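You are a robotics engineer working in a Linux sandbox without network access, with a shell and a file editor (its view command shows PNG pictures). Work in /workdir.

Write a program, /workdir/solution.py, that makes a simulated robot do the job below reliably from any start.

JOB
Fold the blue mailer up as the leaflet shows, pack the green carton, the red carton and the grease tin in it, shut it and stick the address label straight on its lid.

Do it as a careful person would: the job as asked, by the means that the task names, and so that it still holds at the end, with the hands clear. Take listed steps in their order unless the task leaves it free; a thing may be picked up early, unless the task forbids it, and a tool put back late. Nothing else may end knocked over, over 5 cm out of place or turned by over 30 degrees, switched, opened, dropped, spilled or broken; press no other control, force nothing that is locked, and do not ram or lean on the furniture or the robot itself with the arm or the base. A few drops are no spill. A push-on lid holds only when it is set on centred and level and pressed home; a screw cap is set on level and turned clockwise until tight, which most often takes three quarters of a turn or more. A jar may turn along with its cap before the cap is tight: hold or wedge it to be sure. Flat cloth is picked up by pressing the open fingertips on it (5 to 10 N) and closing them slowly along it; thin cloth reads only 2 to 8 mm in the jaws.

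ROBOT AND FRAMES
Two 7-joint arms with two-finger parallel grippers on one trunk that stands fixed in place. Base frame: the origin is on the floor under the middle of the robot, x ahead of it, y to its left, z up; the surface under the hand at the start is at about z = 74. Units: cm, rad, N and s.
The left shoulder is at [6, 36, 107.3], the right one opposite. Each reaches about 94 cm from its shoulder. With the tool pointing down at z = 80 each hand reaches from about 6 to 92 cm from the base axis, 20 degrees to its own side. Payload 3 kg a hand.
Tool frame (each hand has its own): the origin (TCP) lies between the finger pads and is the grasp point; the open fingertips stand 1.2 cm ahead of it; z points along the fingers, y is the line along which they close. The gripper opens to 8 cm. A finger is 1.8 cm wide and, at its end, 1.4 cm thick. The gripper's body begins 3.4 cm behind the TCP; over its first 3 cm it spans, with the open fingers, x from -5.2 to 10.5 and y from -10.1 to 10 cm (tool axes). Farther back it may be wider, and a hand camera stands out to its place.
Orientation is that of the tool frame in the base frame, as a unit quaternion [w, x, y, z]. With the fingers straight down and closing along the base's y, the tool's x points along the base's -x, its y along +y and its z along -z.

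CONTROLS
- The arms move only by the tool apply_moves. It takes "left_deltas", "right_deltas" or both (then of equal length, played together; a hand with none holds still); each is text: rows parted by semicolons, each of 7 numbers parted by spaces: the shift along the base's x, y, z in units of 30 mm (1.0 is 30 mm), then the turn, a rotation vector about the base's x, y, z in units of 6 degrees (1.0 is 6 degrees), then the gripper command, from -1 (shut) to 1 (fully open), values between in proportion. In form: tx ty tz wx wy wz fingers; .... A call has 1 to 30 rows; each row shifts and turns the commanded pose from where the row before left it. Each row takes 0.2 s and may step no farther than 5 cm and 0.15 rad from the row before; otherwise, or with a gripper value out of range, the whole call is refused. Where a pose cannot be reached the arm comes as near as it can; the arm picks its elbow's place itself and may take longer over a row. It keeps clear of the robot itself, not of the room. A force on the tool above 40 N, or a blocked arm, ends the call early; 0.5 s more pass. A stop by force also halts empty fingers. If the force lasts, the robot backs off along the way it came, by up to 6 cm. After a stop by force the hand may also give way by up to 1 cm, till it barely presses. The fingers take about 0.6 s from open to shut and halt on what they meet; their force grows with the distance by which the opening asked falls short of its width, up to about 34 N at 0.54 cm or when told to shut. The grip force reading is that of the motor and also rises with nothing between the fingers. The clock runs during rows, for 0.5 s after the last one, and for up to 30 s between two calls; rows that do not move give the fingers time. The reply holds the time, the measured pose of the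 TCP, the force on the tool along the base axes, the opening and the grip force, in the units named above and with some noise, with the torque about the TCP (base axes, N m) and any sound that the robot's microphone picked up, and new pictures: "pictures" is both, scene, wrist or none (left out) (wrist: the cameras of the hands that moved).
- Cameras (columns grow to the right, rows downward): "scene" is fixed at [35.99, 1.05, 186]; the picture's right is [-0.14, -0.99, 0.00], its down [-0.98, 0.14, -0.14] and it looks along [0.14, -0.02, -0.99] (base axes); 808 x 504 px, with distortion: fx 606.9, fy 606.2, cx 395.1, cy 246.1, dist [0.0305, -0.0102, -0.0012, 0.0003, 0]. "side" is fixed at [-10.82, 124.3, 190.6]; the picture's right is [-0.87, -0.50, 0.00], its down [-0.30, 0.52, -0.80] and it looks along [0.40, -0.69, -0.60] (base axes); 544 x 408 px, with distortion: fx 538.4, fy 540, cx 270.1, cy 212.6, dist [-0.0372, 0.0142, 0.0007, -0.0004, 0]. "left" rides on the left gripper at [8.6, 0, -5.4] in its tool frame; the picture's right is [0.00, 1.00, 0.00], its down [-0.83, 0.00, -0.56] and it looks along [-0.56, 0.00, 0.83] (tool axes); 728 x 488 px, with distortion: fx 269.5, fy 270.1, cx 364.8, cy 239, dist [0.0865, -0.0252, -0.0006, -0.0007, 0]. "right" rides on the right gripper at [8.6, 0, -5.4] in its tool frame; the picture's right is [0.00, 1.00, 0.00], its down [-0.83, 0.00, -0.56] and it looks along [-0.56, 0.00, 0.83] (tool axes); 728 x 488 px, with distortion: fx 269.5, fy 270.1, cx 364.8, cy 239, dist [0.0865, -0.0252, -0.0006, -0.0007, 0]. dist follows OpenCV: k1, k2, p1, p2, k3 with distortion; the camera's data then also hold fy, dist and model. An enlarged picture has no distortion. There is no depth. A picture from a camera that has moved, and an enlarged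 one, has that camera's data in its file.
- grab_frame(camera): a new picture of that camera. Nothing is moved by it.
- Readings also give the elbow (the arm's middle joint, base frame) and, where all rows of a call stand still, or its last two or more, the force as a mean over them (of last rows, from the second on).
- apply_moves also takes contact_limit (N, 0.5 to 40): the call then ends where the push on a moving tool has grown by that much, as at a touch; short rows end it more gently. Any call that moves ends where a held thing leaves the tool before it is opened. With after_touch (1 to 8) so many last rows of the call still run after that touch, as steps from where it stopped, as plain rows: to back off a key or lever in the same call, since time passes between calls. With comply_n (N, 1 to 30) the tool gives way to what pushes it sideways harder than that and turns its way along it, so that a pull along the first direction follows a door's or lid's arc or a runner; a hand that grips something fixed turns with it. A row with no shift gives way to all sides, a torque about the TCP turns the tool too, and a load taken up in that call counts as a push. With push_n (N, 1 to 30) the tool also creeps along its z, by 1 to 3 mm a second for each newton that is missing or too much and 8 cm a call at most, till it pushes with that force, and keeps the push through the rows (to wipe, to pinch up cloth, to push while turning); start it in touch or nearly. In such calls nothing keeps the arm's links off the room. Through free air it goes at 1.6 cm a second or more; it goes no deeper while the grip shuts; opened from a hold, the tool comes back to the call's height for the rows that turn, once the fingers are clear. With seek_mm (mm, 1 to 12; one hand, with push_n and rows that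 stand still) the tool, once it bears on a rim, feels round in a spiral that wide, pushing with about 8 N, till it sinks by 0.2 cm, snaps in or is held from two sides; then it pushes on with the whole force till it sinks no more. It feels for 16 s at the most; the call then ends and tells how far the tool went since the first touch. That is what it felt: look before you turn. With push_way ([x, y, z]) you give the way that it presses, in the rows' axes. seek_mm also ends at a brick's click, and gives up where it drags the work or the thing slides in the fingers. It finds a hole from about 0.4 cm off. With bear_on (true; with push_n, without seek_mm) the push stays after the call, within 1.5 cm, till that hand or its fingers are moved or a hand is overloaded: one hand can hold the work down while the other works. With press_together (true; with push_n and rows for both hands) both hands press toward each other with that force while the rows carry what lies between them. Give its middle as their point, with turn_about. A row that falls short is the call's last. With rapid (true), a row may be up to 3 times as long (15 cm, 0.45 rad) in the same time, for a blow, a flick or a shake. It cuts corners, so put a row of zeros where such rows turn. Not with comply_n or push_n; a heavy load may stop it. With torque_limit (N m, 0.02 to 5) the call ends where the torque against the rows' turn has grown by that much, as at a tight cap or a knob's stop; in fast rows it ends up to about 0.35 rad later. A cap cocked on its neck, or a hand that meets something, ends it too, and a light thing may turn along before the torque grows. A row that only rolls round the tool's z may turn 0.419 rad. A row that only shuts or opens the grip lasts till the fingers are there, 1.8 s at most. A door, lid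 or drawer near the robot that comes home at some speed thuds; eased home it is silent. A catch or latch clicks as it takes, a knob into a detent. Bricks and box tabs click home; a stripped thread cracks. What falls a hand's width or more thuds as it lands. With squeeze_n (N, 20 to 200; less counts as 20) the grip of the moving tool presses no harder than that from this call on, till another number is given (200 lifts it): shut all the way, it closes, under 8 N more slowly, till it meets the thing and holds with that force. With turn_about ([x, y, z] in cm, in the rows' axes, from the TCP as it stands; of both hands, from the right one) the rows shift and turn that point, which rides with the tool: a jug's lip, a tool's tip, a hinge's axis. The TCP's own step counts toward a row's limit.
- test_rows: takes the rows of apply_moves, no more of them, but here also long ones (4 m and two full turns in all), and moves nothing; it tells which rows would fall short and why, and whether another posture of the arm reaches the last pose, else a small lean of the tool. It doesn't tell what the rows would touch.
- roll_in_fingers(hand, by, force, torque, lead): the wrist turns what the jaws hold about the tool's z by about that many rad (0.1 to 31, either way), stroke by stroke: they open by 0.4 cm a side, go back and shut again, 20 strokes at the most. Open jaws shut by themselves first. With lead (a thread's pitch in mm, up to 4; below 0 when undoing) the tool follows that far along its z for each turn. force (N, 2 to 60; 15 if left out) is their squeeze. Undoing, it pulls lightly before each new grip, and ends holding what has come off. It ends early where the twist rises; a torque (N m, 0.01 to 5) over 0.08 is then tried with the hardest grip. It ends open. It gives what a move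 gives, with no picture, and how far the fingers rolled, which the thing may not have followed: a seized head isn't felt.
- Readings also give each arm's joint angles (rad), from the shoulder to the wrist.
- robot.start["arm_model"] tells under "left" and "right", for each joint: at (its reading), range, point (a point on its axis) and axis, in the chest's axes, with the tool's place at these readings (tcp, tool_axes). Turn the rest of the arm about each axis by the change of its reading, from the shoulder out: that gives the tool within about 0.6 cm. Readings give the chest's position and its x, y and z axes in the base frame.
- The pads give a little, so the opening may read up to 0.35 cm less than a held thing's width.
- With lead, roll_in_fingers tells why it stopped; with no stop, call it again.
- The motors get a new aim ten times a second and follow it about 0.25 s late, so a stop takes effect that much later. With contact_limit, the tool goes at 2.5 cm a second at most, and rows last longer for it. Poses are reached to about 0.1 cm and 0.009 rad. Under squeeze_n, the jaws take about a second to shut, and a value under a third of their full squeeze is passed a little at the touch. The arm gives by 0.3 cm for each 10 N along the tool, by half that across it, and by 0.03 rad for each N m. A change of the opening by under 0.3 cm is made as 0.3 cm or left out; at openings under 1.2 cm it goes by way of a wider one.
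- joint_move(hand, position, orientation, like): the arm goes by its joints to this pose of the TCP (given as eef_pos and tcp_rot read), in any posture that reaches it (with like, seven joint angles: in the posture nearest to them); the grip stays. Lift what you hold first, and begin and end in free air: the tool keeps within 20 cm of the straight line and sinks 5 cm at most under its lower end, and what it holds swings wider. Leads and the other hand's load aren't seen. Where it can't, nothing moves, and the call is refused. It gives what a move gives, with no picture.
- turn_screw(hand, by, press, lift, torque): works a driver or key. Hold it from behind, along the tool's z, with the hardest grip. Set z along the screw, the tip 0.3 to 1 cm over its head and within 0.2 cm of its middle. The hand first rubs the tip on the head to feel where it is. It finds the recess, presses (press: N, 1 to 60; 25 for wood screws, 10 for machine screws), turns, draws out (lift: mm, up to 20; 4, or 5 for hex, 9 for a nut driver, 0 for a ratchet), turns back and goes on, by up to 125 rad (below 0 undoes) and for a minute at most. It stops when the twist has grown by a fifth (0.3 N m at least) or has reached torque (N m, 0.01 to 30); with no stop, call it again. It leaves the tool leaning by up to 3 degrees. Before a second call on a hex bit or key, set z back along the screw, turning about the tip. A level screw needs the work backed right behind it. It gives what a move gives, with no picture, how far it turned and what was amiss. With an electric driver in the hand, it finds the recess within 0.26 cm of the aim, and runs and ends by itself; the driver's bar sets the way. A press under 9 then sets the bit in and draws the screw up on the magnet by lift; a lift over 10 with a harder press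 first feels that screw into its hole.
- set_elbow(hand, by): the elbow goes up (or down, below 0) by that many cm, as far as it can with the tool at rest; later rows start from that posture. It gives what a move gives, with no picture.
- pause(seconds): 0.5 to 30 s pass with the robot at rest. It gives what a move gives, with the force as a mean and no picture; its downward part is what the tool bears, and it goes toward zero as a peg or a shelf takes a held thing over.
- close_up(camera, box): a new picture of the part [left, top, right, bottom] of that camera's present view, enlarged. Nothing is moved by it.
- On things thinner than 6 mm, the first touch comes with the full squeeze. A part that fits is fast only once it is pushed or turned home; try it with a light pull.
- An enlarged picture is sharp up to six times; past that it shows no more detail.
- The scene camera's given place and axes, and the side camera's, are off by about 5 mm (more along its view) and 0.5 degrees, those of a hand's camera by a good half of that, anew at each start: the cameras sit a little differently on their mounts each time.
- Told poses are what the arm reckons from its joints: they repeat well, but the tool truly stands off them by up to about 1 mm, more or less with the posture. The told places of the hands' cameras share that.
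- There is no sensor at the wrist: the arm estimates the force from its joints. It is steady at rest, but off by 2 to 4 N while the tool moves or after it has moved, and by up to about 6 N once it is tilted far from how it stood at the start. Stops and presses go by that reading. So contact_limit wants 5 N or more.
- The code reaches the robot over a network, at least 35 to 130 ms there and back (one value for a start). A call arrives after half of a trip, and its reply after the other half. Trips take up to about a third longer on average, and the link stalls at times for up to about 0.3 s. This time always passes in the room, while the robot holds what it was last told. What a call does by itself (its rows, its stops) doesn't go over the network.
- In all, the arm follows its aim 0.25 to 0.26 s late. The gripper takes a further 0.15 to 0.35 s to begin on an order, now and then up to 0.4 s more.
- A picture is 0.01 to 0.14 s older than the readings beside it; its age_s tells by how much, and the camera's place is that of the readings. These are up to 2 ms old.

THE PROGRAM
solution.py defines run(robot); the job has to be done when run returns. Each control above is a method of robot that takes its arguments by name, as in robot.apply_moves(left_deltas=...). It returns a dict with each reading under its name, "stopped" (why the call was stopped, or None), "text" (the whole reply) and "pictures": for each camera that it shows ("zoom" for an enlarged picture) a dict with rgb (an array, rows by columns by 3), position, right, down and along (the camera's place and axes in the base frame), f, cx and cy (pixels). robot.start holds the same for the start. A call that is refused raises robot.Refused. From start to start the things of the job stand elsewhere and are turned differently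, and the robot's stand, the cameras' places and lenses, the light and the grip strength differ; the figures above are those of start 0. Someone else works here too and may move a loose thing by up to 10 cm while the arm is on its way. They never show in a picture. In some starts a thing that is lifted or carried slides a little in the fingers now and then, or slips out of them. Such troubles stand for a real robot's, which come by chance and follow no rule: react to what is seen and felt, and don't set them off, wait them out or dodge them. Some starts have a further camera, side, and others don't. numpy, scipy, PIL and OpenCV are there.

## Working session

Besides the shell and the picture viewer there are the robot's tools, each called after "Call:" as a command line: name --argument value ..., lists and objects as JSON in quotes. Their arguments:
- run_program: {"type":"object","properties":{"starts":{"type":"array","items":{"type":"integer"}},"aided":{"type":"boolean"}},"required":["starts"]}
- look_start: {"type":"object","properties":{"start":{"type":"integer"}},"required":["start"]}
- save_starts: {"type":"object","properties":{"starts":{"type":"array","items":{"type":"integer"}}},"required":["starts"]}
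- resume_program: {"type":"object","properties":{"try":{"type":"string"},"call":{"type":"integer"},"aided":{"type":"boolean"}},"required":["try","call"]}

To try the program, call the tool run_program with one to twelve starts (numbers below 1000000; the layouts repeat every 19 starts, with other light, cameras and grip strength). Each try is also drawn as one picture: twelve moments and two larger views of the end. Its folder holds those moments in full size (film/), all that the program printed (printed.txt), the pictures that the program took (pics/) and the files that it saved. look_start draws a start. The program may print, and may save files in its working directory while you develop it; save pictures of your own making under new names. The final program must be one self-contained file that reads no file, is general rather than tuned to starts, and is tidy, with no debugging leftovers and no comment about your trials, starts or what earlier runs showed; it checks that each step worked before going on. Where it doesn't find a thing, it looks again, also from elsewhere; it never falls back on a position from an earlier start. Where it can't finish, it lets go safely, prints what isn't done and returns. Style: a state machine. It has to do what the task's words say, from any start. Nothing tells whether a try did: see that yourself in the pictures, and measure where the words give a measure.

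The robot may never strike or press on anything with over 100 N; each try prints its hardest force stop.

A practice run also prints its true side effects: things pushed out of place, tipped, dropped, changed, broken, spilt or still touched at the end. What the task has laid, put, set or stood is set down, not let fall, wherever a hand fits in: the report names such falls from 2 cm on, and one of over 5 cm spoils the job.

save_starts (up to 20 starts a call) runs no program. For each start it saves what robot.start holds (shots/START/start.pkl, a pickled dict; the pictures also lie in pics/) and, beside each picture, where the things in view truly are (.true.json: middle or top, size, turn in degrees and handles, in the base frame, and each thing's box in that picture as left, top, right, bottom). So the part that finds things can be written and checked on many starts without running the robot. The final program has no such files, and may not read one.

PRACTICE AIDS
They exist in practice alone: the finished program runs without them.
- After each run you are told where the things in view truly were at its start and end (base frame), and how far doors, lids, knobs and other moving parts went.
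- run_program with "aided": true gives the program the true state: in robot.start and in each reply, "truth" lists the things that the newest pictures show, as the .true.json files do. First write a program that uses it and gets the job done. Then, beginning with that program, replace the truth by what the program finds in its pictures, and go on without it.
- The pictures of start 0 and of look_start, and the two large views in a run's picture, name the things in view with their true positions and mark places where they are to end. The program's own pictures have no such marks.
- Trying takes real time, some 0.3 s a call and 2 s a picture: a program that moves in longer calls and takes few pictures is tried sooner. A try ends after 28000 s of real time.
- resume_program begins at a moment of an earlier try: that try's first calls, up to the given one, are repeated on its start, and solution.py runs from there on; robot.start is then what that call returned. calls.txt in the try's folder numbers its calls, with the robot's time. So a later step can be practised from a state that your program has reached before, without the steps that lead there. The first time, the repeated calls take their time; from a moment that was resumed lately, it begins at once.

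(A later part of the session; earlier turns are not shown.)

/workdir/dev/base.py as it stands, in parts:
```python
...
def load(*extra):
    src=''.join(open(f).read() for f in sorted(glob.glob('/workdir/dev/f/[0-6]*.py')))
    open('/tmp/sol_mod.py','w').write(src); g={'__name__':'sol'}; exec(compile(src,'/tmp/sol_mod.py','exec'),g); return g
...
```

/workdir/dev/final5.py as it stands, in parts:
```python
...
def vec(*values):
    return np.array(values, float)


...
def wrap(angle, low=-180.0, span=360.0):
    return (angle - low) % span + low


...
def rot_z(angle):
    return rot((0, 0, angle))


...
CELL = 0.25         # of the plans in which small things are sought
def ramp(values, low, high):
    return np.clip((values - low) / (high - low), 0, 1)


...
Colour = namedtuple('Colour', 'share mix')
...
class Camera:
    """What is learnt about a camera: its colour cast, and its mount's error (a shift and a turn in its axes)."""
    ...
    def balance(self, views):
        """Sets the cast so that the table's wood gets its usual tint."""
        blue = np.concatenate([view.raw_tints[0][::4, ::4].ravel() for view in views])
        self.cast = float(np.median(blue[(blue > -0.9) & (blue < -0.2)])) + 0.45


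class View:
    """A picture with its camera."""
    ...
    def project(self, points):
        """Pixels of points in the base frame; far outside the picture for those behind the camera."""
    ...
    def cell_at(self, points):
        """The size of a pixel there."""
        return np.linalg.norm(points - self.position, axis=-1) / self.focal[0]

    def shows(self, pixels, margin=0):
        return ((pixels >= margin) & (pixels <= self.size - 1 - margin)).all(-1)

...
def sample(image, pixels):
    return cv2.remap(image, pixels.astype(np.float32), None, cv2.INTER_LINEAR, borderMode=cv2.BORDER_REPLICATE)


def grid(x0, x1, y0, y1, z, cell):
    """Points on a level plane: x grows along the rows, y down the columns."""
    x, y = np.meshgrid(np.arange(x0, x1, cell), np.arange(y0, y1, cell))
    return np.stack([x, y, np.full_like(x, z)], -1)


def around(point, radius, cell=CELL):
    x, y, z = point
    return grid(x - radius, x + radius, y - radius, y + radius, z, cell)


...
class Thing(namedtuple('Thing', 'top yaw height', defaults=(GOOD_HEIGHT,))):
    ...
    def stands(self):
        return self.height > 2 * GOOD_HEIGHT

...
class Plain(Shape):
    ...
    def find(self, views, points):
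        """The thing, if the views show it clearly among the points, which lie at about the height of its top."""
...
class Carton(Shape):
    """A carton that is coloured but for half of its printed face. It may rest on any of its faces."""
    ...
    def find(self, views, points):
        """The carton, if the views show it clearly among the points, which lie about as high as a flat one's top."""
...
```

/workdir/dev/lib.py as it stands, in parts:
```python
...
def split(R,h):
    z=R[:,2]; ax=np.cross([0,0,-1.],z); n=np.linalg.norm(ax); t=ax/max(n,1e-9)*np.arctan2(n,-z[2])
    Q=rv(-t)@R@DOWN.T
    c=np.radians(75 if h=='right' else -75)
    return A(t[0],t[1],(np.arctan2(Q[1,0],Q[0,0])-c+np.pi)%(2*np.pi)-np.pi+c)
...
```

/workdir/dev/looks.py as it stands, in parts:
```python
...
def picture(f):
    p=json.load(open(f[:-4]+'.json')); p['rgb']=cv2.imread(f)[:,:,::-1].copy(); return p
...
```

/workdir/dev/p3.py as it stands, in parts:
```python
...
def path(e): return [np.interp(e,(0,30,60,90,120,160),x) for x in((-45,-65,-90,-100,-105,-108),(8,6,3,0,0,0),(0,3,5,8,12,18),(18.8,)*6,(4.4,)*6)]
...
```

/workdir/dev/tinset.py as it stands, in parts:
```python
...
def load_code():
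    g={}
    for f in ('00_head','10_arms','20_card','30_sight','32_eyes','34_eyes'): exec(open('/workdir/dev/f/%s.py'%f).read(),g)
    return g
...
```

View /workdir/v/m1.png

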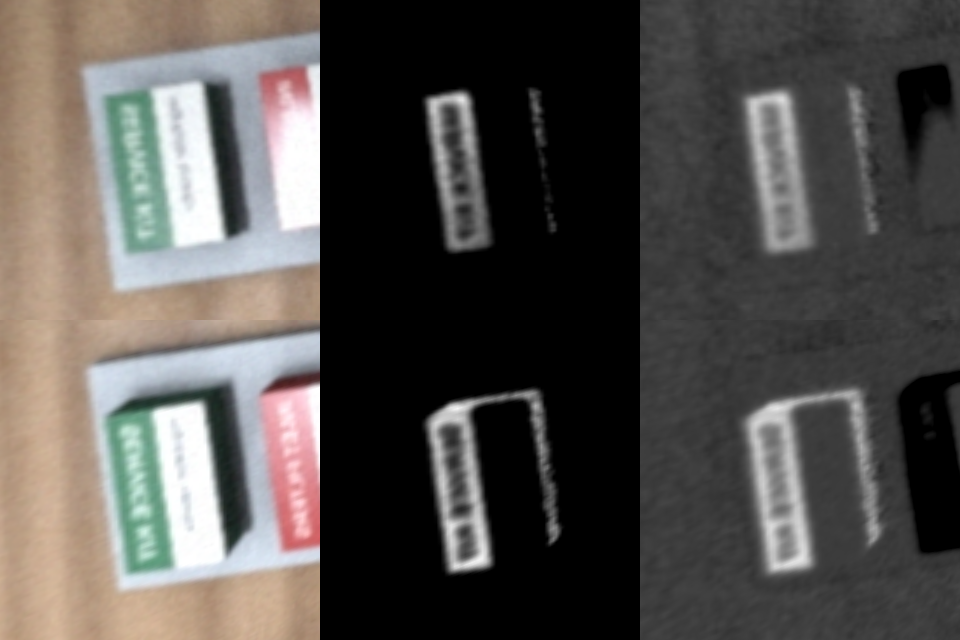

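```bash
cd /workdir; grep -ln "set_green\|set_{\|set_%" dev/*.py; ls -la dev/set_*.pkl dev/hyp_*.pkl; cat dev/looks.py; cat dev/f/40_bench.py; grep -n "def hover_over" -A32 dev/f/60_job.py
```

```text
dev/t16.py
dev/t18.py
dev/t20.py
dev/t21.py
dev/t23.py
dev/t24.py
dev/t27.py
dev/t30.py
dev/tinset.py
-rw-r--r-- 1 agent agent  250717 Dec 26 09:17 dev/hyp_green.pkl
-rw-r--r-- 1 agent agent  237791 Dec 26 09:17 dev/hyp_red.pkl
-rw-r--r-- 1 agent agent 1236802 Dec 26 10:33 dev/set_address.pkl
-rw-r--r-- 1 agent agent  999027 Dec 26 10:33 dev/set_grease.pkl
-rw-r--r-- 1 agent agent 1115045 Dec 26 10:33 dev/set_green.pkl
-rw-r--r-- 1 agent agent 1008249 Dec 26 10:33 dev/set_red.pkl
import json,glob,os,re,cv2,numpy as np
def looks(run):
    calls=[l.split() for l in open(run+'/calls.txt')]
    n=[int(c[0]) for c in calls if c[3] in('grab_frame','close_up')]
    files=sorted(f for f in glob.glob(run+'/pics/*.png') if not os.path.basename(f).startswith('000'))
    F=dict(zip(n,files)); out=[]
    for l in open(run+'/looks.jsonl'):
        d=json.loads(l); d['files']=[(F[k] if k else run+'/pics/000_%s.png'%c,c) for k,c,z in d['pics'] if k==0 or k in F]; out.append(d)
    return out
def picture(f):
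    p=json.load(open(f[:-4]+'.json')); p['rgb']=cv2.imread(f)[:,:,::-1].copy(); return p
if __name__=='__main__':
    import sys
    for i,d in enumerate(looks(sys.argv[1])):
        if len(sys.argv)<3 or re.search(sys.argv[2],d['where']): print(i,d['kind'],re.sub(r'look:\d+<','',d['where']),*[os.path.basename(f) for f,c in d['files']])
# ---------------------------------------------------------------- where to work

Block = namedtuple('Block', 'frame half_u half_v')          # something that stands on the table

# For each step: the room that it needs before and behind the mailer's middle, the most x that the
# arms are good for, the wanted y, and the boxes (u0, u1, v0, v1) that the mailer and the hands
# sweep at the height of the order board and at that of the label feeder.
Stage = namedtuple('Stage', 'before behind most y low high')
FLAT_BLANK = [(-24.2, 24.2, -6, 6), (-15, 17, -6, 30)]
OPEN_BOX = [(-10, 10, -6, 6), (-14.7, 14.7, 5, 6)]
HAND_ROOM = 11.0
STAGES = {
    'back wall': Stage(5.5, 32, 50.5, 3, FLAT_BLANK, FLAT_BLANK),
    'left wall': Stage(12, 24, 60, 3, [(-26, 0, -6, 21), (-29, 0, -3, 1)], [(0, 24.2, -6, 6)]),
    'right wall': Stage(12, 22, 60, 10, [(-10, 0, -6, 6)], [(0, 34, -11, 17), (0, 25, 0, 24), (0, 40, -3, 2)]),
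    'packing': Stage(12, 20, 57, 0, [(-20, 0, -6, 6)], [(0, 16, -20, 10)]),
}


def box_points(u0, u1, v0, v1):
    u, v = np.meshgrid(np.linspace(u0, u1, 16), np.linspace(v0, v1, 8))
    return np.stack([u.ravel(), v.ravel(), np.zeros(u.size)], -1)


def clearance(points, block):
    """How far the nearest of the points (last but one axis) keeps from the block; negative inside."""
    beyond = np.abs(block.frame.from_base(points)[..., :2]) - (block.half_u, block.half_v)
    return (np.linalg.norm(np.maximum(beyond, 0), axis=-1) + np.minimum(beyond.max(-1), 0)).min(-1)


def squeeze(places, yaw, boxes, block, room):
    """For each place of the mailer, a cost that grows as the boxes come nearer to the block than that room."""
    points = np.vstack([box_points(*box) for box in boxes]) @ rot_z(yaw).T
    return np.maximum(room - clearance(places[:, None] + points, block), 0) ** 2


def label_frame(label):
    return Frame(*label.top[:2], wrap(label.yaw, -180, 180))


class Bench:
    """The free table: the x of its front edge and of the leaflet's foot, and what stands at its sides."""

    def __init__(self, edge, rear, board, label):
        self.edge, self.rear, self.label = edge, rear, label
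        self.board = Block(board, 6, 12.5)
        self.feeder = Block(Frame(*label_frame(label).to_base((0, 4.3, 0))[:2], label.yaw), 6, 5.9)

    def height_at(self, point):
        return TABLE + BOARD_TOP * (clearance(point[None], self.board) < 0)

    def place_for(self, step, side):
        """The square place for that step that keeps best clear of the board and the feeder."""
        stage = STAGES[step]
        least = self.edge + stage.before
        most = max(min(self.rear - stage.behind, stage.most + 2), least)
        wanted = vec(min(most, stage.most), stage.y)
        places = grid(max(least, wanted[0] - 7), most + 0.1, -14, 26, 0, 0.5).reshape(-1, 3)
        stretch = np.maximum(places[:, 0] + 0.44 * (places[:, 1] - stage.y) - stage.most, 0)
        cost = (self.crowding(places, -90, stage.low, stage.high) + 0.2 * stretch ** 2
                + 0.03 * (places[:, 0] - wanted[0]) ** 2 + 0.004 * (places[:, 1] - wanted[1]) ** 2)
        return Frame(*places[cost.argmin(), :2], -90, side)

    def room_for(self, point):
        """The place for packing, or the nearest one to it that leaves the left hand room at the point."""
        home, spot = self.place_for('packing', 1), Block(Frame(*point[:2], 0), 0, 0)
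        if not squeeze(home.origin[None], -90, OPEN_BOX, spot, HAND_ROOM):
            return home
        places = grid(home.x - 2, max(home.x, 62), -15, 20, 0, 0.5).reshape(-1, 3)
        cost = (self.crowding(places, -90, OPEN_BOX[:1], OPEN_BOX[:1])
                + 0.3 * squeeze(places, -90, OPEN_BOX, spot, HAND_ROOM + 2)
                + 0.01 * ((places[:, :2] - (home.x, home.y)) ** 2).sum(1))
        x, y, _ = places[cost.argmin()]
        return Frame(x, y, -90, -1 if point[1] > y else 1)      # the hand farther from the point carries it

    def push_for(self, frame, need):
        """The shift in u and v that brings the flat blank so much nearer to the edge, clear of the rest."""
        slants = np.linspace(-0.6, 0.6, 13)
        shifts = np.stack([slants, -np.ones(13), np.zeros(13)], -1)
        shifts *= need / -(shifts @ frame.R[0])[:, None]
        cost = self.crowding(frame.to_base(shifts), frame.yaw, FLAT_BLANK, FLAT_BLANK) + 2 * slants ** 2
        return shifts[cost.argmin(), :2]

    def crowding(self, places, yaw, low, high):
        return squeeze(places, yaw, low, self.board, 2.5) + squeeze(places, yaw, high, self.feeder, 2.5)


411:    def hover_over(self, name, good):
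412-        """Comes down over the thing till it is twice seen in the same place, and gives the pose to grip it in."""
413-        slot, yaw = SLOTS[name], -20.0
414-        for height in (14, 6, 6, 6, 6, None):
415-            top = vec(*good.top[:2], self.bench.height_at(good.top) + GOOD_HEIGHT)
416-            if name == 'grease tin':                            # leaning away, the hand reaches nearer
417-                self.lean = np.interp(top[0], (27, 42), (18, 0))
418-                R = tool(0, self.lean)
419-            else:
420-                self.lean, yaw = 0.0, wrap(good.yaw, np.clip(yaw - 90, -130, -95), 180)
421-                R = rot_z(yaw) @ DOWN
422-            pose = tips_at(top - rise(slot.depth) + R[:, 0] * slot.off_centre, R, 6.2)
423-            if height is None:
424-                break
425-            if height == 6 and np.linalg.norm((pose.shifted(dz=6).p - self.arms.aim['left'].p)) < 0.6:
426-                return pose
427-            self.arms.move({'left': [pose.shifted(dz=height)]}, **FAST)
428-            good = self.eyes.find(GOODS[name], top, ['left'])
429-            if not good or good.stands() or self.is_at_mailer(good.top):
430-                break
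431-            self.places[name] = good.top
432-        raise Trouble(f'the {name} does not stay in sight and in place')
433-
434-    def make_room(self):
435-        """Draws a thing that could not be taken up away from the other goods, by a fingertip on its top."""
436-        def room_at(point):
437-            return min(point[0] - self.bench.edge + 5, *(np.linalg.norm((point - other)[:2]) for other in crowd))
438-
439-        if 'left' in self.arms.held:
440-            return 'place'
441-        name = self.next_good()
442-        seen = {other: self.eyes.find(GOODS[other], self.places[name]) for other in SLOTS}
443-        good = seen.pop(name)
```

```bash
cd /workdir; cat dev/f/90_dev.py dev/f/91_truth.py; cat dev/mk.sh; nproc; ls runs | tail -80 | tr '\n' ' '
```

```text
# ================= dev only
import sys, json, time, traceback
np.set_printoptions(precision=2, suppress=True, linewidth=200)
LOG = open('log.txt', 'w')
REC = open('looks.jsonl', 'w')
def log(*a):
    print(*a, file=LOG); LOG.flush()
def where():
    f = sys._getframe(); n = []
    while f:
        if f.f_code.co_name in Job.__dict__ and f.f_code.co_name not in ('go', 'run'): n.append('%s:%d' % (f.f_code.co_name, f.f_lineno))
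        f = f.f_back
    return '<'.join(n)
TR = {}; ALL = {}; NC = [0]; PICS = []
def absorb(r):
    for t in r.get('truth') or []: TR[t['name']] = t; ALL[t['name']] = t
_call = Arms.call
def call(self, control, **k):
    try: r = _call(self, control, **k)
    except Trouble as e:
        log('REFUSED', e); NC[0] += 1; raise
    NC[0] += 1
    if control in ('grab_frame', 'close_up'):
        absorb(r); PICS.append((NC[0], k['camera'], control == 'close_up')); return r
    hs = [h for h in HANDS if h + '_deltas' in k or k.get('hand') == h]
    ex = [l for l in r['text'].split('\n') if not l.startswith(('left_', 'right_', 'chest', 'clock', 'stopped', 'stops so far')) and 'joints allow' not in l and l.strip()]
    log('#%d t=%.0f %s' % (NC[0], r['clock'], where().split('<')[0] if control == 'apply_moves' else control),
        *['| %s e%.2f F%d,%d,%d o%.2f el%d,%d' % (h[0], np.linalg.norm(vec(*r[h + '_eef_pos']) - self.aim[h].p), *np.round(r[h + '_force']), r[h + '_opening'], *r[h + '_elbow'][:2]) for h in hs],
        (r['stopped'] or '')[:95], *[e[-110:] for e in ex])
    return r
Arms.call = call
ROWS = open('rows.jsonl', 'w')
_play = Arms.play
def play(self, rows, **k):
    for h, ps in rows.items():
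        ROWS.write(json.dumps(dict(h=h, n=NC[0] + 1, w=where().replace('<run', ''), q=self.now[h + '_joint angles'], P=[[*p.p.round(2), *rotvec(p.R).round(2)] for p in ps])) + '\n')
    ROWS.flush(); return _play(self, rows, **k)
Arms.play = play
_str = Arms.straighten
def straighten(self, hand):
    j = vec(*self.now[hand + '_joint angles']); _str(self, hand); log('   straighten', hand, j, vec(*self.now[hand + '_joint angles']))
Arms.straighten = straighten
NAMES = {'front': 'front wall', 'back': 'back wall', 'lid': 'lid', 'tuck': 'tuck flap'}
for e in END.values():
    NAMES.update({e + ' outer': e + ' outer wall', e + ' top': e + ' wall top', e + ' inner': e + ' inner wall', e + ' front ear': e + ' front ear', e + ' back ear': e + ' back ear', e + ' wing': e + ' lid wing'})
SHORT = {n: ''.join(w[0].upper() if w in ('left', 'right', 'front', 'back') else w[0] if w != 'ear' else '' for w in n.split()) if n not in ('lid', 'tuck') else n for n in NAMES}
PIV = {'front': (0, -5.66), 'back': (0, 5.66), 'lid': (0, 12.59), 'tuck': (0, 23.53)}
for sg, e in END.items():
    PIV.update({e + ' outer': (9.83 * sg, 0), e + ' top': (16.73 * sg, 0), e + ' inner': (17.41 * sg, 0), e + ' front ear': (9.48 * sg, -9.19), e + ' back ear': (9.48 * sg, 9.19), e + ' wing': (8.7 * sg, 17.9)})
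def true_state(folds):
    got = {n: TR['blue mailer ' + m]['now'] for n, m in NAMES.items() if 'blue mailer ' + m in TR}
    full = dict(folds, **got); P = []; Q = []; W = []
    m = TR.get('blue mailer')
    if m: P.append((0, 0)); Q.append(m['centre'][:2]); W.append(1)
    for n in got:
        chain = []; p = PANELS[n].parent
        while p != 'floor': chain.append(p); p = PANELS[p].parent
        w = 1 if all(c in got for c in chain) else .15
        if n in ('tuck', 'left wing', 'right wing') and w < 1: continue
        P.append(on_panel(n, full, *PIV[n], .15)[:2]); Q.append(TR['blue mailer ' + NAMES[n]]['pivot'][:2]); W.append(w)
    if not P: return None, got
    P, Q, W = np.array(P, float), np.array(Q, float), np.array(W)[:, None]
    pm, qm = (P * W).sum(0) / W.sum(), (Q * W).sum(0) / W.sum(); a, c = (P - pm) * W, Q - qm
    s_, c_ = (a[:, 0] * c[:, 1] - a[:, 1] * c[:, 0]).sum(), (a * c).sum()
    if m: s_ += 30 * sin(m['yaw']); c_ += 30 * cos(m['yaw'])
    if 'lid' in got: ax = TR['blue mailer lid']['axis']; s_ += 60 * ax[1]; c_ += 60 * ax[0]
    yaw = np.degrees(np.arctan2(s_, c_)); o = qm - rot_z(yaw)[:2, :2] @ pm
    return Frame(o[0], o[1], yaw), got
def fr(F): return F and [round(float(v), 2) for v in (F.x, F.y, F.yaw)]
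def record(kind, **k):
    REC.write(json.dumps(dict(kind=kind, where=where(), pics=list(PICS), truth=TR, **k)) + '\n'); REC.flush()
def fresh(): TR.clear(); PICS.clear()
def show(got): return ' '.join('%s=%.0f' % (SHORT[n], v) for n, v in got.items() if abs(v) > .9)
EDGES={0:28.5,1:25.5,2:38,3:24,4:29.5,5:29,6:43.5,7:34,8:40,9:29,10:40,11:25.5,12:39.5,13:39.5,14:34.5,15:39,16:34,17:34.5,18:40}
CENTRES=[(46.0,2.7),(43.3,-1),(50.7,-6.4),(35.5,7.5),(41.6,-3.1),(46.9,9.5),(56.3,16.5),(51,11.7),(56.4,8.1),(46,3.1),(56.6,-2.1),(38,4.2),(55.1,-4.8),(52.3,-2),(51.8,-2.1),(58.1,-3),(47.3,5.5),(46.3,6.4),(51.8,-6.1)]
REAR=[50.5,51,54,55,51.5,49,53.5,50.5,52.5,50.5,50,50.5,53.5,54,53.5,50,55,55,53.5]
def tframe(n): t = ALL[n]; return Frame(*t['centre'][:2], t['yaw'])
def tframe(n): t = ALL[n]; return Frame(*t['centre'][:2], t['yaw'])
def wrap_method(cls, name):
    def deco(f):
        orig = getattr(cls, name); setattr(cls, name, lambda self, *a, **k: f(orig, self, *a, **k)); return f
    return deco
LASTFIT = [None]
_sight = sight_mailer
def sight_mailer(*a):
    LASTFIT[0] = _sight(*a); return LASTFIT[0]
@wrap_method(Eyes, 'survey')
def _(orig, self):
    absorb(self.arms.now); fresh()
    try: M, B = orig(self)
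    finally: T, _ = true_state(FLAT); record('survey', true=fr(T))
    lay = int(np.argmin([np.hypot(M.x - x, M.y - y) for x, y in CENTRES]))
    log('layout', lay, fr(M), 'true', fr(T), 'edge %.1f rear %.1f' % (B.edge, B.rear), fr(B.board.frame), fr(label_frame(B.label)))
    log('CAL', json.dumps({n: [c.cast, *c.mount.round(3)] for n, c in self.cameras.items()}), json.dumps([B.edge, B.rear, fr(B.board.frame), B.label.top.tolist(), B.label.yaw]))
    return M, B
@wrap_method(Eyes, 'find_mailer')
def _(orig, self, frame, guesses, free, parked):
    fresh()
    try: return orig(self, frame, guesses, free, parked)
    finally:
        b = LASTFIT[0]; M, got = true_state(b.folds)
        record('mailer', prior=fr(frame), folds=guesses[0], guesses=guesses, free=free, true=fr(M), got=got, seen=fr(b.frame), seen_folds=b.folds)
        log('      LOOK', re.sub(r'^look:\d+<|<run.*', '', where()), fr(b.frame), 'd=%.2f s=%.2f' % (b.frame.offset_from(frame), b.share()), 'ERR=%.2f' % b.frame.offset_from(M) if M else '',
            *['%s=%.0f%s' % (SHORT.get(n, n), b.folds[n], '(%.0f)' % got[n] if n in got else '') for n in free], '|', show({n: v for n, v in got.items() if n not in free and abs(v - b.folds[n]) > 5 and n.split()[-1] not in ('top', 'inner')}))
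def _find(orig, self, views, points):
    r = orig(self, views, points); name = next((n for n, s in GOODS.items() if s is self), 'address label'); t = TR.get(name)
    record('find', name=name, near=points.mean((0, 1)).tolist())
    log('      FIND', name, len(views), r and (r.top, round(float(r.yaw), 1), round(float(r.height), 1)), t and (t['centre'], t['yaw'], t['tilt'])); PICS.clear(); return r
wrap_method(Plain, 'find')(_find); wrap_method(Carton, 'find')(_find); wrap_method(Tin, 'find')(_find)
@wrap_method(Eyes, 'find_held_label')
def _(orig, self, *a):
    fresh(); r = orig(self, *a); P = self.arms.pose('right'); t = TR.get('address label'); record('held', p=P.p.tolist(), R=P.R.tolist())
    log("      HELD", r and vec(*r), r and t and ((t['centre'] - P.p) @ P.R @ rot_y(r.lean), t['yaw'], t['tilt'])); return r
@wrap_method(Job, 'label_on_lid')
def _(orig, self):
    r = orig(self); log('      STUCK', vec(*r)); return r
STOP = None
class Halt(BaseException): pass
def _state(name):
    @wrap_method(Job, name)
    def _(orig, self):
        log('== %s' % name, 'call', NC[0])
        log('STATE', json.dumps(dict(state=name, call=NC[0], mailer=fr(self.mailer), folds=self.folds, hoped=self.hoped, to_do=self.to_do, side=self.side, clicks=self.arms.clicks, squeezes=self.squeezes, lean=self.lean, interrupted=self.interrupted, held=self.arms.held, places={k: v.tolist() for k, v in self.places.items()})))
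        if name == STOP: raise Halt
        try: return orig(self)
        except Trouble as e: log('TROUBLE', e); raise
for _n in 'survey overhang front_wall square_up back_wall side_wall centre pick take_up make_room place wing crease_tuck shut take_label stick_label smooth_label inspect recover'.split(): _state(_n)
_run = run
def run(robot):
    try: _run(robot)
    except Halt: pass
    except Exception: log(traceback.format_exc()); print(traceback.format_exc()[-600:])
#!/bin/bash
cd /workdir/dev/f; cat [0-6]*.py "$@" > /workdir/solution.py; python3 -m py_compile /workdir/solution.py
2
125_start26 125_start27 125_start31 126_start19 126_start20 126_start23 126_start24 126_start27 126_start31 127_start60 127_start61 127_start62 127_start63 127_start64 127_start65 127_start66 127_start67 127_start68 127_start69 127_start70 127_start71 128_start71 129_start67 129_start71 130_start72 130_start73 130_start75 130_start76 130_start77 130_start78 130_start79 130_start80 130_start81 130_start82 130_start83 130_start84 131_start80 131_start82 132_start82 133_start80 134_start82 135_start85 135_start86 135_start87 135_start88 135_start89 135_start90 135_start91 135_start92 135_start93 135_start94 135_start95 135_start96 136_start85 136_start88 136_start89 136_start94 137_start89 138_start89 139_start85 139_start88 139_start89 139_start94 140_start94 141_start93 142_start93 143_start93 144_start93 145_start100 145_start101 145_start102 145_start103 145_start104 145_start105 145_start106 145_start107 145_start108 145_start97 145_start98 145_start99 
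```

```bash
cd /workdir; cat dev/t30.py dev/tinset.py | head -120; cat dev/t27.py | head -60; python3 -c "
import pickle
for n in ('green','red'):
    s=pickle.load(open(f'dev/set_{n}.pkl','rb')); print(len(s), type(s[0])); print(s[0] if not isinstance(s[0],dict) else {k:(str(v)[:200]) for k,v in s[0].items()})
" | cut -c1-1500
```

```text
import sys,time; sys.path.insert(0,'/workdir/dev')
from tinset import *
g=load_code(); globals().update(g)
start={}
for name in ('green carton','red carton'):
    for r in pickle.load(open('/workdir/dev/set_%s.pkl'%name.split()[0],'rb')):
        t=r['t']
        if abs(t['centre'][2]-75.6)<.05: start.setdefault((int(r['run'].split('start')[1])%19,name),(*t['centre'][:2],76.4,t['yaw']))
n=0
for run in sorted(glob.glob('/workdir/runs/'+sys.argv[1])):
    st=int(run.split('start')[1]); cams={n:Camera() for n in ('scene','left','right')}
    fs=sorted(f for f in glob.glob(run+'/pics/*.png') if '/000_' not in f)
    cam=lambda f: cams[f[:-4].split('_')[-1].replace('zoom','scene')]
    V=[View(picture(f),cam(f)) for f in fs[:5]]
    for c in cams.values(): c.balance([v for v in V if v.camera is c])
    for a,f,c in zip(fs,fs[1:],fs[2:]):
        k=int(os.path.basename(f)[:3])
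        if not(170<k<480 and 'zoom' in a and 'left' in f and 'right' not in c): continue
        v=View(picture(f),cam(f)); aim=v.position+v.told_axes[2]*(76.4-v.position[2])/v.told_axes[2][2]
        for name in ('green carton','red carton'):
            x=start.get((st%19,name))
            if st==67 and name=='red carton' and k>276: x=(58.3,28.6,76.3,-48)
            if x is None or np.linalg.norm(aim-x[:3])>12: continue
            t=GOODS[name].find([View(picture(a),cam(a)),v],around(x[:3],16))
            if t:
                n+=1
                if np.linalg.norm(t.top[:2]-x[:2])>.8 or abs(wrap(t.yaw-x[3]))>4: print(st,k,name,x,t.top.round(1),round(t.yaw),t.height)
print(n)
import sys,pickle; sys.path.insert(0,'/workdir/dev')
from looks import *
def load_code():
    g={}
    for f in ('00_head','10_arms','20_card','30_sight','32_eyes','34_eyes'): exec(open('/workdir/dev/f/%s.py'%f).read(),g)
    return g
def records(name):
    out=[]
    for run in sorted(glob.glob('/workdir/runs/*')):
        if not os.path.exists(run+'/looks.jsonl') or not os.path.exists(run+'/log.txt'): continue
        cal=[l for l in open(run+'/log.txt') if l.startswith('CAL')]
        if not cal: continue
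        cal=cal[0][4:]; i=cal.index('} [')+1; cams=json.loads(cal[:i]); B=json.loads(cal[i:])
        try: L=looks(run)
        except Exception as e: continue
        seen=set()
        for d in L:
            if d['kind']=='find' and d['name']==name and name in d['truth'] and len(d['files'])>1:
                t=d['truth'][name]; f=d['files']
                whole='zoom' not in f[0][0]
                if not whole:
                    k=max(i for i,(x,c) in enumerate(f) if c=='scene'); f=f[k:]
                key=(tuple(t['centre']),len(f),tuple(np.round(json.load(open(f[min(1,len(f)-1)][0][:-4]+'.json'))['position'])))
                if key in seen: continue
                seen.add(key)
                out.append(dict(run=os.path.basename(run),files=f,cams=cams,B=B,t=t,near=d['near'],whole=whole,truth=d['truth']))
    return out
def views_of(g,r):
    cams={}
    for n,c in r['cams'].items():
        cams[n]=g['Camera'](); cams[n].cast=c[0]; cams[n].mount=np.array(c[1:])
    return [g['View'](picture(f),cams[c]) for f,c in r['files']]
if __name__=='__main__':
    for n in ('grease tin','green carton','red carton','address label'):
        R=records(n); print(n,len(R),len({r['run'] for r in R})); pickle.dump(R,open('/workdir/dev/set_%s.pkl'%n.split()[0],'wb'))
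    g=load_code(); R=pickle.load(open('/workdir/dev/set_grease.pkl','rb')); tiles=[]
    for r in R[::2]:
        c=np.array(r['t']['centre'])+(0,0,.8); P=g['around']((0,0,0),4,.1)@g['rot_z'](r['t']['yaw']).T+c
        for v in views_of(g,r)[:2]:
            tiles.append(g['sample'](v.rgb,v.project(P))[::-1].astype('uint8'))
    tiles=tiles[:160]; tiles+=[tiles[0]*0]*(-len(tiles)%20)
    cv2.imwrite('/workdir/v/m1.png',np.vstack([np.hstack(tiles[i:i+20]) for i in range(0,len(tiles),20)])[:,:,::-1])
# tiles of the face-up cartons in every view, for the flip test
import sys,time; sys.path.insert(0,'/workdir/dev')
from tinset import *
g=load_code(); globals().update(g)
out=[]; start={}
def add(tag,name,v,x,group):
    S=GOODS[name]; x=vec(*x)
    P=grid(-3.5,3.5,.3,2.2,0,CELL)@rot_z(x[3]).T+x[:3]; px=v.project(P)
    like=S.likeness(x,0,[v])
    if like<=0.5: return
    Q=grid(-6,6.01,-4.5,7.01,0,.05)@rot_z(x[3]).T+x[:3]; px=v.project(Q)
    out.append(dict(tag=tag,name=name,group=group,like=like,cell=np.linalg.norm(v.position-x[:3])/v.focal[0],
        tints=np.array([sample(t,px) for t in v.tints],np.float16),rgb=sample(v.rgb,px).astype('uint8'),shows=v.shows(px)))
for name in ('green carton','red carton'):
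    for i,r in enumerate(pickle.load(open('/workdir/dev/set_%s.pkl'%name.split()[0],'rb'))):
        t=r['t']
        if t['tilt']>10: continue
        x=(*t['centre'][:2],t['centre'][2]+.78,t['yaw'])
        if abs(t['centre'][2]-75.6)<.05: start.setdefault((int(r['run'].split('start')[1])%19,name),x)
        for v,(f,c) in zip(views_of(g,r),r['files']): add(r['run']+'/'+os.path.basename(f),name,v,x,(name,i))
for run in sorted(glob.glob('/workdir/runs/12[47]_*')):
    st=int(run.split('start')[1]); cams={n:Camera() for n in ('scene','left','right')}
    fs=sorted(f for f in glob.glob(run+'/pics/*.png') if '/000_' not in f)
    cam=lambda f: cams[f[:-4].split('_')[-1].replace('zoom','scene')]
    V=[View(picture(f),cam(f)) for f in fs[:5]]
    for c in cams.values(): c.balance([v for v in V if v.camera is c])
    for f in fs:
        k=int(os.path.basename(f)[:3])
        if not 170<k<420: continue
        for name in ('green carton','red carton'):
            x=start.get((st%19,name))
            if x is None: continue
            p=json.load(open(f[:-4]+'.json'))
            if 'zoom' not in f and np.linalg.norm(vec(*p['position'])-x[:3])>24: continue
            v=View(picture(f),cam(f))
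            if st==67 and k>276 and name=='red carton':
                if k==279: T67=GOODS[name].find([v],around(vec(58,29,76.4),14)); print(T67)
                if k<279: continue
                x=(*T67.top,T67.yaw)
            elif 'zoom' in f: continue
            S=GOODS[name]; r=fit(S,lambda x:S.placing(x,0),x,(1,1,.5,8),[v],REACHES)
            if r.clearest>45 and np.linalg.norm(r.x[:2]-x[:2])<1: add(os.path.basename(run)+'/'+os.path.basename(f),name,v,r.x,(name,f))
print(len(out)); pickle.dump(out,open('/workdir/dev/flip.pkl','wb'))
252 <class 'dict'>
{'run': '096_start20', 'files': "[('/workdir/runs/096_start20/pics/207_zoom.png', 'scene'), ('/workdir/runs/096_start20/pics/208_left.png', 'left'), ('/workdir/runs/096_start20/pics/209_right.png', 'right')]", 'cams': "{'scene': [0.03153939247131349, 0.101, -0.089, 0.512, 0.034, -0.049, -0.054], 'left': [0.0075864315032959095, 0.178, 0.067, -0.017, -0.018, -0.022, 0.18], 'right': [0.014272403717041027, -0.116, 0.084", 'B': '[24.999999999999954, 76.0, [41.0, 29.5, 92.0], [39.3095765414669, -39.857736079573634, 81.57788973718952], -73.26407253486425]', 't': "{'name': 'green carton', 'centre': [49.1, 29.9, 75.6], 'size': [8.0, 5.0, 1.6], 'yaw': -87.0, 'tilt': 0, 'foot_top_z': [74.8, 76.4]}", 'near': '[40.875, 29.375, 76.39999999999864]', 'whole': 'False', 'truth': "{'blue mailer': {'name': 'blue mailer', 'centre': [56.1, 0.1, 74.1], 'size': [19.6, 11.3, 0.3], 'yaw': -90.0, 'tilt': 0, 'foot_top_z': [74.0, 74.3]}, 'green carton': {'name': 'green carton', 'centre':"}
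229 <class 'dict'>
{'run': '096_start20', 'files': "[('/workdir/runs/096_start20/pics/236_zoom.png', 'scene'), ('/workdir/runs/096_start20/pics/237_left.png', 'left'), ('/workdir/runs/096_start20/pics/238_right.png', 'right')]", 'cams': "{'scene': [0.03153939247131349, 0.101, -0.089, 0.512, 0.034, -0.049, -0.054], 'left': [0.0075864315032959095, 0.178, 0.067, -0.017, -0.018, -0.022, 0.18], 'right': [0.014272403717041027, -0.116, 0.084", 'B': '[24.999999999999954, 76.0, [41.0, 29.5, 92.0], [39.3095765414669, -39.857736079573634, 81.57788973718952], -73.26407253486425]', 't': "{'name': 'red carton', 'centre': [41.3, 29.6, 75.6], 'size': [8.0, 5.0, 1.6], 'yaw': -87.0, 'tilt': 0, 'foot_top_z': [74.8, 76.4]}", 'near': '[40.875, 29.375, 76.39999999999864]', 'whole': 'False', 'truth': "{'blue mailer': {'name': 'blue mailer', 'centre': [56.1, 0.1, 74.1], 'size': [19.6, 11.3, 0.3], 'yaw': -90.0, 'tilt': 0, 'foot_top_z': [74.0, 74.3]}, 'green carton': {'name': 'green carton', 'centre':"}
```

```bash
cd /workdir; cat > dev/g2.py <<'E'
# single-view set: left-hand pictures of cartons at their start places
import sys,time; sys.path.insert(0,'/workdir/dev')
from tinset import *
g=load_code(); globals().update(g)
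start={}
for name in ('green carton','red carton'):
    for r in pickle.load(open('/workdir/dev/set_%s.pkl'%name.split()[0],'rb')):
        t=r['t']
        if abs(t['centre'][2]-75.6)<.05: start.setdefault((int(r['run'].split('start')[1])%19,name),(*t['centre'][:2],76.4,t['yaw']))
print(len(start))
out=[]; seen=set()
for run in sorted(glob.glob('/workdir/runs/12[47]_*')+glob.glob('/workdir/runs/13[05]_*')+glob.glob('/workdir/runs/145_*')):
    st=int(run.split('start')[1]); cams={n:Camera() for n in ('scene','left','right')}
    fs=sorted(f for f in glob.glob(run+'/pics/*.png') if '/000_' not in f)
    cam=lambda f: cams[f[:-4].split('_')[-1].replace('zoom','scene')]
    V=[View(picture(f),cam(f)) for f in fs[:5]]
    for c in cams.values(): c.balance([v for v in V if v.camera is c])
    done=set()
    for f in fs:
        k=int(os.path.basename(f)[:3])
        if 'left' not in f or not(k==6 or 170<k<480): continue
        p=json.load(open(f[:-4]+'.json')); pos=vec(*p['position']); al=vec(*p['along'])
        aim=pos+al*(76.4-pos[2])/al[2]
        for name in ('green carton','red carton'):
            x=start.get((st%19,name))
            if x is None or name in done: continue
            if k!=6 and np.linalg.norm(aim-x[:3])>14: continue
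            key=(st,name,tuple(np.round(pos)))
            if key in seen: continue
            seen.add(key)
            v=View(picture(f),cam(f))
            P=grid(-3.8,3.8,.2,2.3,0,CELL)@rot_z(x[3]).T+x[:3]; px=v.project(P)
            if not v.shows(px).all(): continue
            b,gr,l=[sample(t,px) for t in v.tints]
            if pos[2]<89 and np.linalg.norm(aim-x[:3])<5: done.add(name)
            out.append(dict(f=f,cast=cam(f).cast,name=name,x=x,g=np.percentile(gr,[25,50,75]),b=np.median(b),l=np.median(l),cell=v.cell_at(vec(*x[:3])),st=st))
pickle.dump(out,open('/workdir/dev/single.pkl','wb')); print(len(out))
for name,s in (('green carton',1),('red carton',-1)):
    R=[r for r in out if r['name']==name]; R.sort(key=lambda r:s*r['g'][1])
    print(name,len(R),np.percentile([r['g'][1] for r in R],[5,25,50,75,95]).round(2))
    for r in R[:25]: print('  ',r['f'][14:],r['g'].round(2),'b%.2f l%.2f c%.2f'%(r['b'],r['l'],r['cell']))
E
time python3 dev/g2.py
```

```text
38
425
green carton 157 [0.06 0.21 0.34 0.39 0.42]
   127_start65/pics/006_left.png [0.   0.03 0.11] b-0.00 l0.51 c0.15
   135_start94/pics/006_left.png [0.02 0.04 0.08] b0.05 l0.58 c0.12
   130_start84/pics/006_left.png [0.01 0.04 0.09] b0.02 l0.56 c0.15
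   135_start86/pics/006_left.png [0.03 0.04 0.06] b0.04 l0.60 c0.13
   124_start57/pics/006_left.png [0.03 0.06 0.09] b0.05 l0.61 c0.13
   130_start75/pics/006_left.png [0.03 0.06 0.07] b0.02 l0.63 c0.12
   130_start76/pics/006_left.png [0.03 0.06 0.1 ] b0.06 l0.59 c0.14
   135_start93/pics/006_left.png [0.01 0.06 0.13] b-0.01 l0.49 c0.15
   127_start67/pics/006_left.png [0.05 0.06 0.1 ] b0.06 l0.61 c0.13
   135_start95/pics/006_left.png [0.02 0.07 0.1 ] b0.01 l0.59 c0.14
   145_start105/pics/006_left.png [0.05 0.07 0.11] b0.06 l0.59 c0.13
   135_start85/pics/006_left.png [0.06 0.07 0.1 ] b0.05 l0.45 c0.15
   145_start104/pics/006_left.png [0.06 0.08 0.1 ] b0.07 l0.51 c0.15
   127_start64/pics/211_left.png [0.06 0.08 0.12] b0.06 l0.36 c0.13
   124_start74/pics/006_left.png [0.05 0.09 0.16] b0.07 l0.55 c0.15
   135_start92/pics/006_left.png [0.06 0.09 0.15] b0.08 l0.51 c0.13
   127_start66/pics/006_left.png [0.07 0.09 0.12] b0.08 l0.52 c0.15
   145_start102/pics/211_left.png [0.06 0.1  0.13] b0.08 l0.37 c0.13
   130_start73/pics/006_left.png [0.06 0.1  0.15] b0.08 l0.46 c0.13
   145_start103/pics/006_left.png [0.01 0.1  0.16] b0.05 l0.56 c0.15
   127_start68/pics/006_left.png [0.1  0.14 0.22] b0.10 l0.30 c0.16
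   135_start90/pics/006_left.png [0.11 0.16 0.3 ] b0.05 l0.35 c0.18
   127_start64/pics/006_left.png [0.13 0.16 0.21] b0.11 l0.39 c0.16
   127_start60/pics/006_left.png [0.12 0.17 0.23] b0.09 l0.27 c0.17
   130_start79/pics/006_left.png [0.11 0.17 0.21] b0.12 l0.31 c0.17
red carton 268 [-0.51 -0.48 -0.45 -0.37 -0.13]
   130_start83/pics/243_left.png [0.   0.02 0.03] b0.01 l0.09 c0.06
   135_start94/pics/246_left.png [-0.01 -0.    0.01] b0.02 l-0.18 c0.06
   145_start108/pics/006_left.png [-0.04 -0.02 -0.  ] b-0.01 l0.59 c0.13
   145_start100/pics/213_left.png [-0.13 -0.02 -0.  ] b-0.06 l0.65 c0.13
   127_start65/pics/241_left.png [-0.1  -0.04 -0.  ] b-0.09 l0.39 c0.13
   127_start70/pics/006_left.png [-0.08 -0.04 -0.  ] b-0.08 l0.68 c0.13
   135_start89/pics/006_left.png [-0.08 -0.05 -0.02] b-0.11 l0.68 c0.13
   135_start90/pics/253_left.png [-0.15 -0.08 -0.02] b-0.12 l0.54 c0.13
   145_start100/pics/414_left.png [-0.24 -0.09 -0.  ] b-0.12 l0.48 c0.13
   145_start100/pics/354_left.png [-0.22 -0.09 -0.01] b-0.12 l0.48 c0.13
   135_start86/pics/006_left.png [-0.16 -0.11 -0.08] b-0.17 l0.45 c0.14
   130_start75/pics/006_left.png [-0.17 -0.11 -0.08] b-0.23 l0.41 c0.14
   130_start73/pics/006_left.png [-0.16 -0.12 -0.1 ] b-0.20 l0.44 c0.14
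   135_start94/pics/006_left.png [-0.17 -0.12 -0.08] b-0.22 l0.32 c0.14
   135_start90/pics/211_left.png [-0.17 -0.13 -0.07] b-0.19 l0.44 c0.13
   127_start67/pics/006_left.png [-0.17 -0.14 -0.12] b-0.23 l0.44 c0.14
   145_start105/pics/006_left.png [-0.17 -0.14 -0.12] b-0.22 l0.44 c0.14
   135_start92/pics/006_left.png [-0.18 -0.15 -0.13] b-0.22 l0.50 c0.14
   135_start95/pics/006_left.png [-0.19 -0.16 -0.13] b-0.28 l0.35 c0.15
   127_start61/pics/006_left.png [-0.19 -0.16 -0.13] b-0.29 l0.28 c0.14
   124_start57/pics/006_left.png [-0.2  -0.16 -0.12] b-0.26 l0.35 c0.15
   127_start62/pics/006_left.png [-0.23 -0.16 -0.11] b-0.30 l0.27 c0.15
   130_start80/pics/006_left.png [-0.2  -0.16 -0.11] b-0.30 l0.27 c0.14
   130_start76/pics/006_left.png [-0.21 -0.17 -0.14] b-0.28 l0.33 c0.15
   145_start97/pics/006_left.png [-0.23 -0.18 -0.12] b-0.29 l0.27 c0.13
real	0m12.451s
user	0m10.706s
sys	0m0.286s
```

```bash
cd /workdir; cat > dev/g3.py <<'E'
import sys,time; sys.path.insert(0,'/workdir/dev')
from tinset import *
cv2.setNumThreads(1)
g=load_code(); globals().update(g)
lo,hi=map(float,sys.argv[1:3])
C=Carton(Colour(lambda blue, green, light: ramp(green, lo, hi) * ramp(blue - 1.2 * green, 0.6, 0.3), (-1, 1, 0)))
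res=dict(ok=0,miss=0,bad=0); E=[]
for r in pickle.load(open('/workdir/dev/single.pkl','rb')):
    if r['name']!='green carton': continue
    c=Camera(); c.cast=r['cast']; v=View(picture(r['f']),c); x=vec(*r['x'])
    t=C.find([v],around(x[:3]+(3,2,0),16))
    k='miss' if not t else 'bad' if np.linalg.norm(t.top[:2]-x[:2])>1 or abs(wrap(t.yaw-x[3]))>5 or t.stands() else 'ok'
    res[k]+=1
    if k=='bad': print(r['f'][14:],r['g'].round(2),x,t.top.round(1),round(t.yaw),round(t.height,1))
    if k=='ok': E.append(np.linalg.norm(t.top[:2]-x[:2]))
print(lo,hi,res,np.percentile(E,[50,90]).round(2))
E
export OMP_NUM_THREADS=1; (python3 dev/g3.py 0.05 0.35 > v/a.txt &  python3 dev/g3.py 0.05 0.25 > v/b.txt; wait; python3 dev/g3.py 0.04 0.19 > v/c.txt); tail -n 25 v/a.txt v/b.txt v/c.txt
```

```text
==> v/a.txt <==
127_start60/pics/006_left.png [0.12 0.17 0.23] [ 50.4  41.   76.4 -81. ] [50.2 40.7 76.4] 101 1.5
0.05 0.35 {'ok': 124, 'miss': 32, 'bad': 1} [0.29 0.51]

==> v/b.txt <==
145_start104/pics/006_left.png [0.06 0.08 0.1 ] [ 55.3  35.2  76.4 -85. ] [55.2 35.5 76.3] 98 1.5
0.05 0.25 {'ok': 143, 'miss': 13, 'bad': 1} [0.28 0.46]

==> v/c.txt <==
0.04 0.19 {'ok': 151, 'miss': 6, 'bad': 0} [0.27 0.48]
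```

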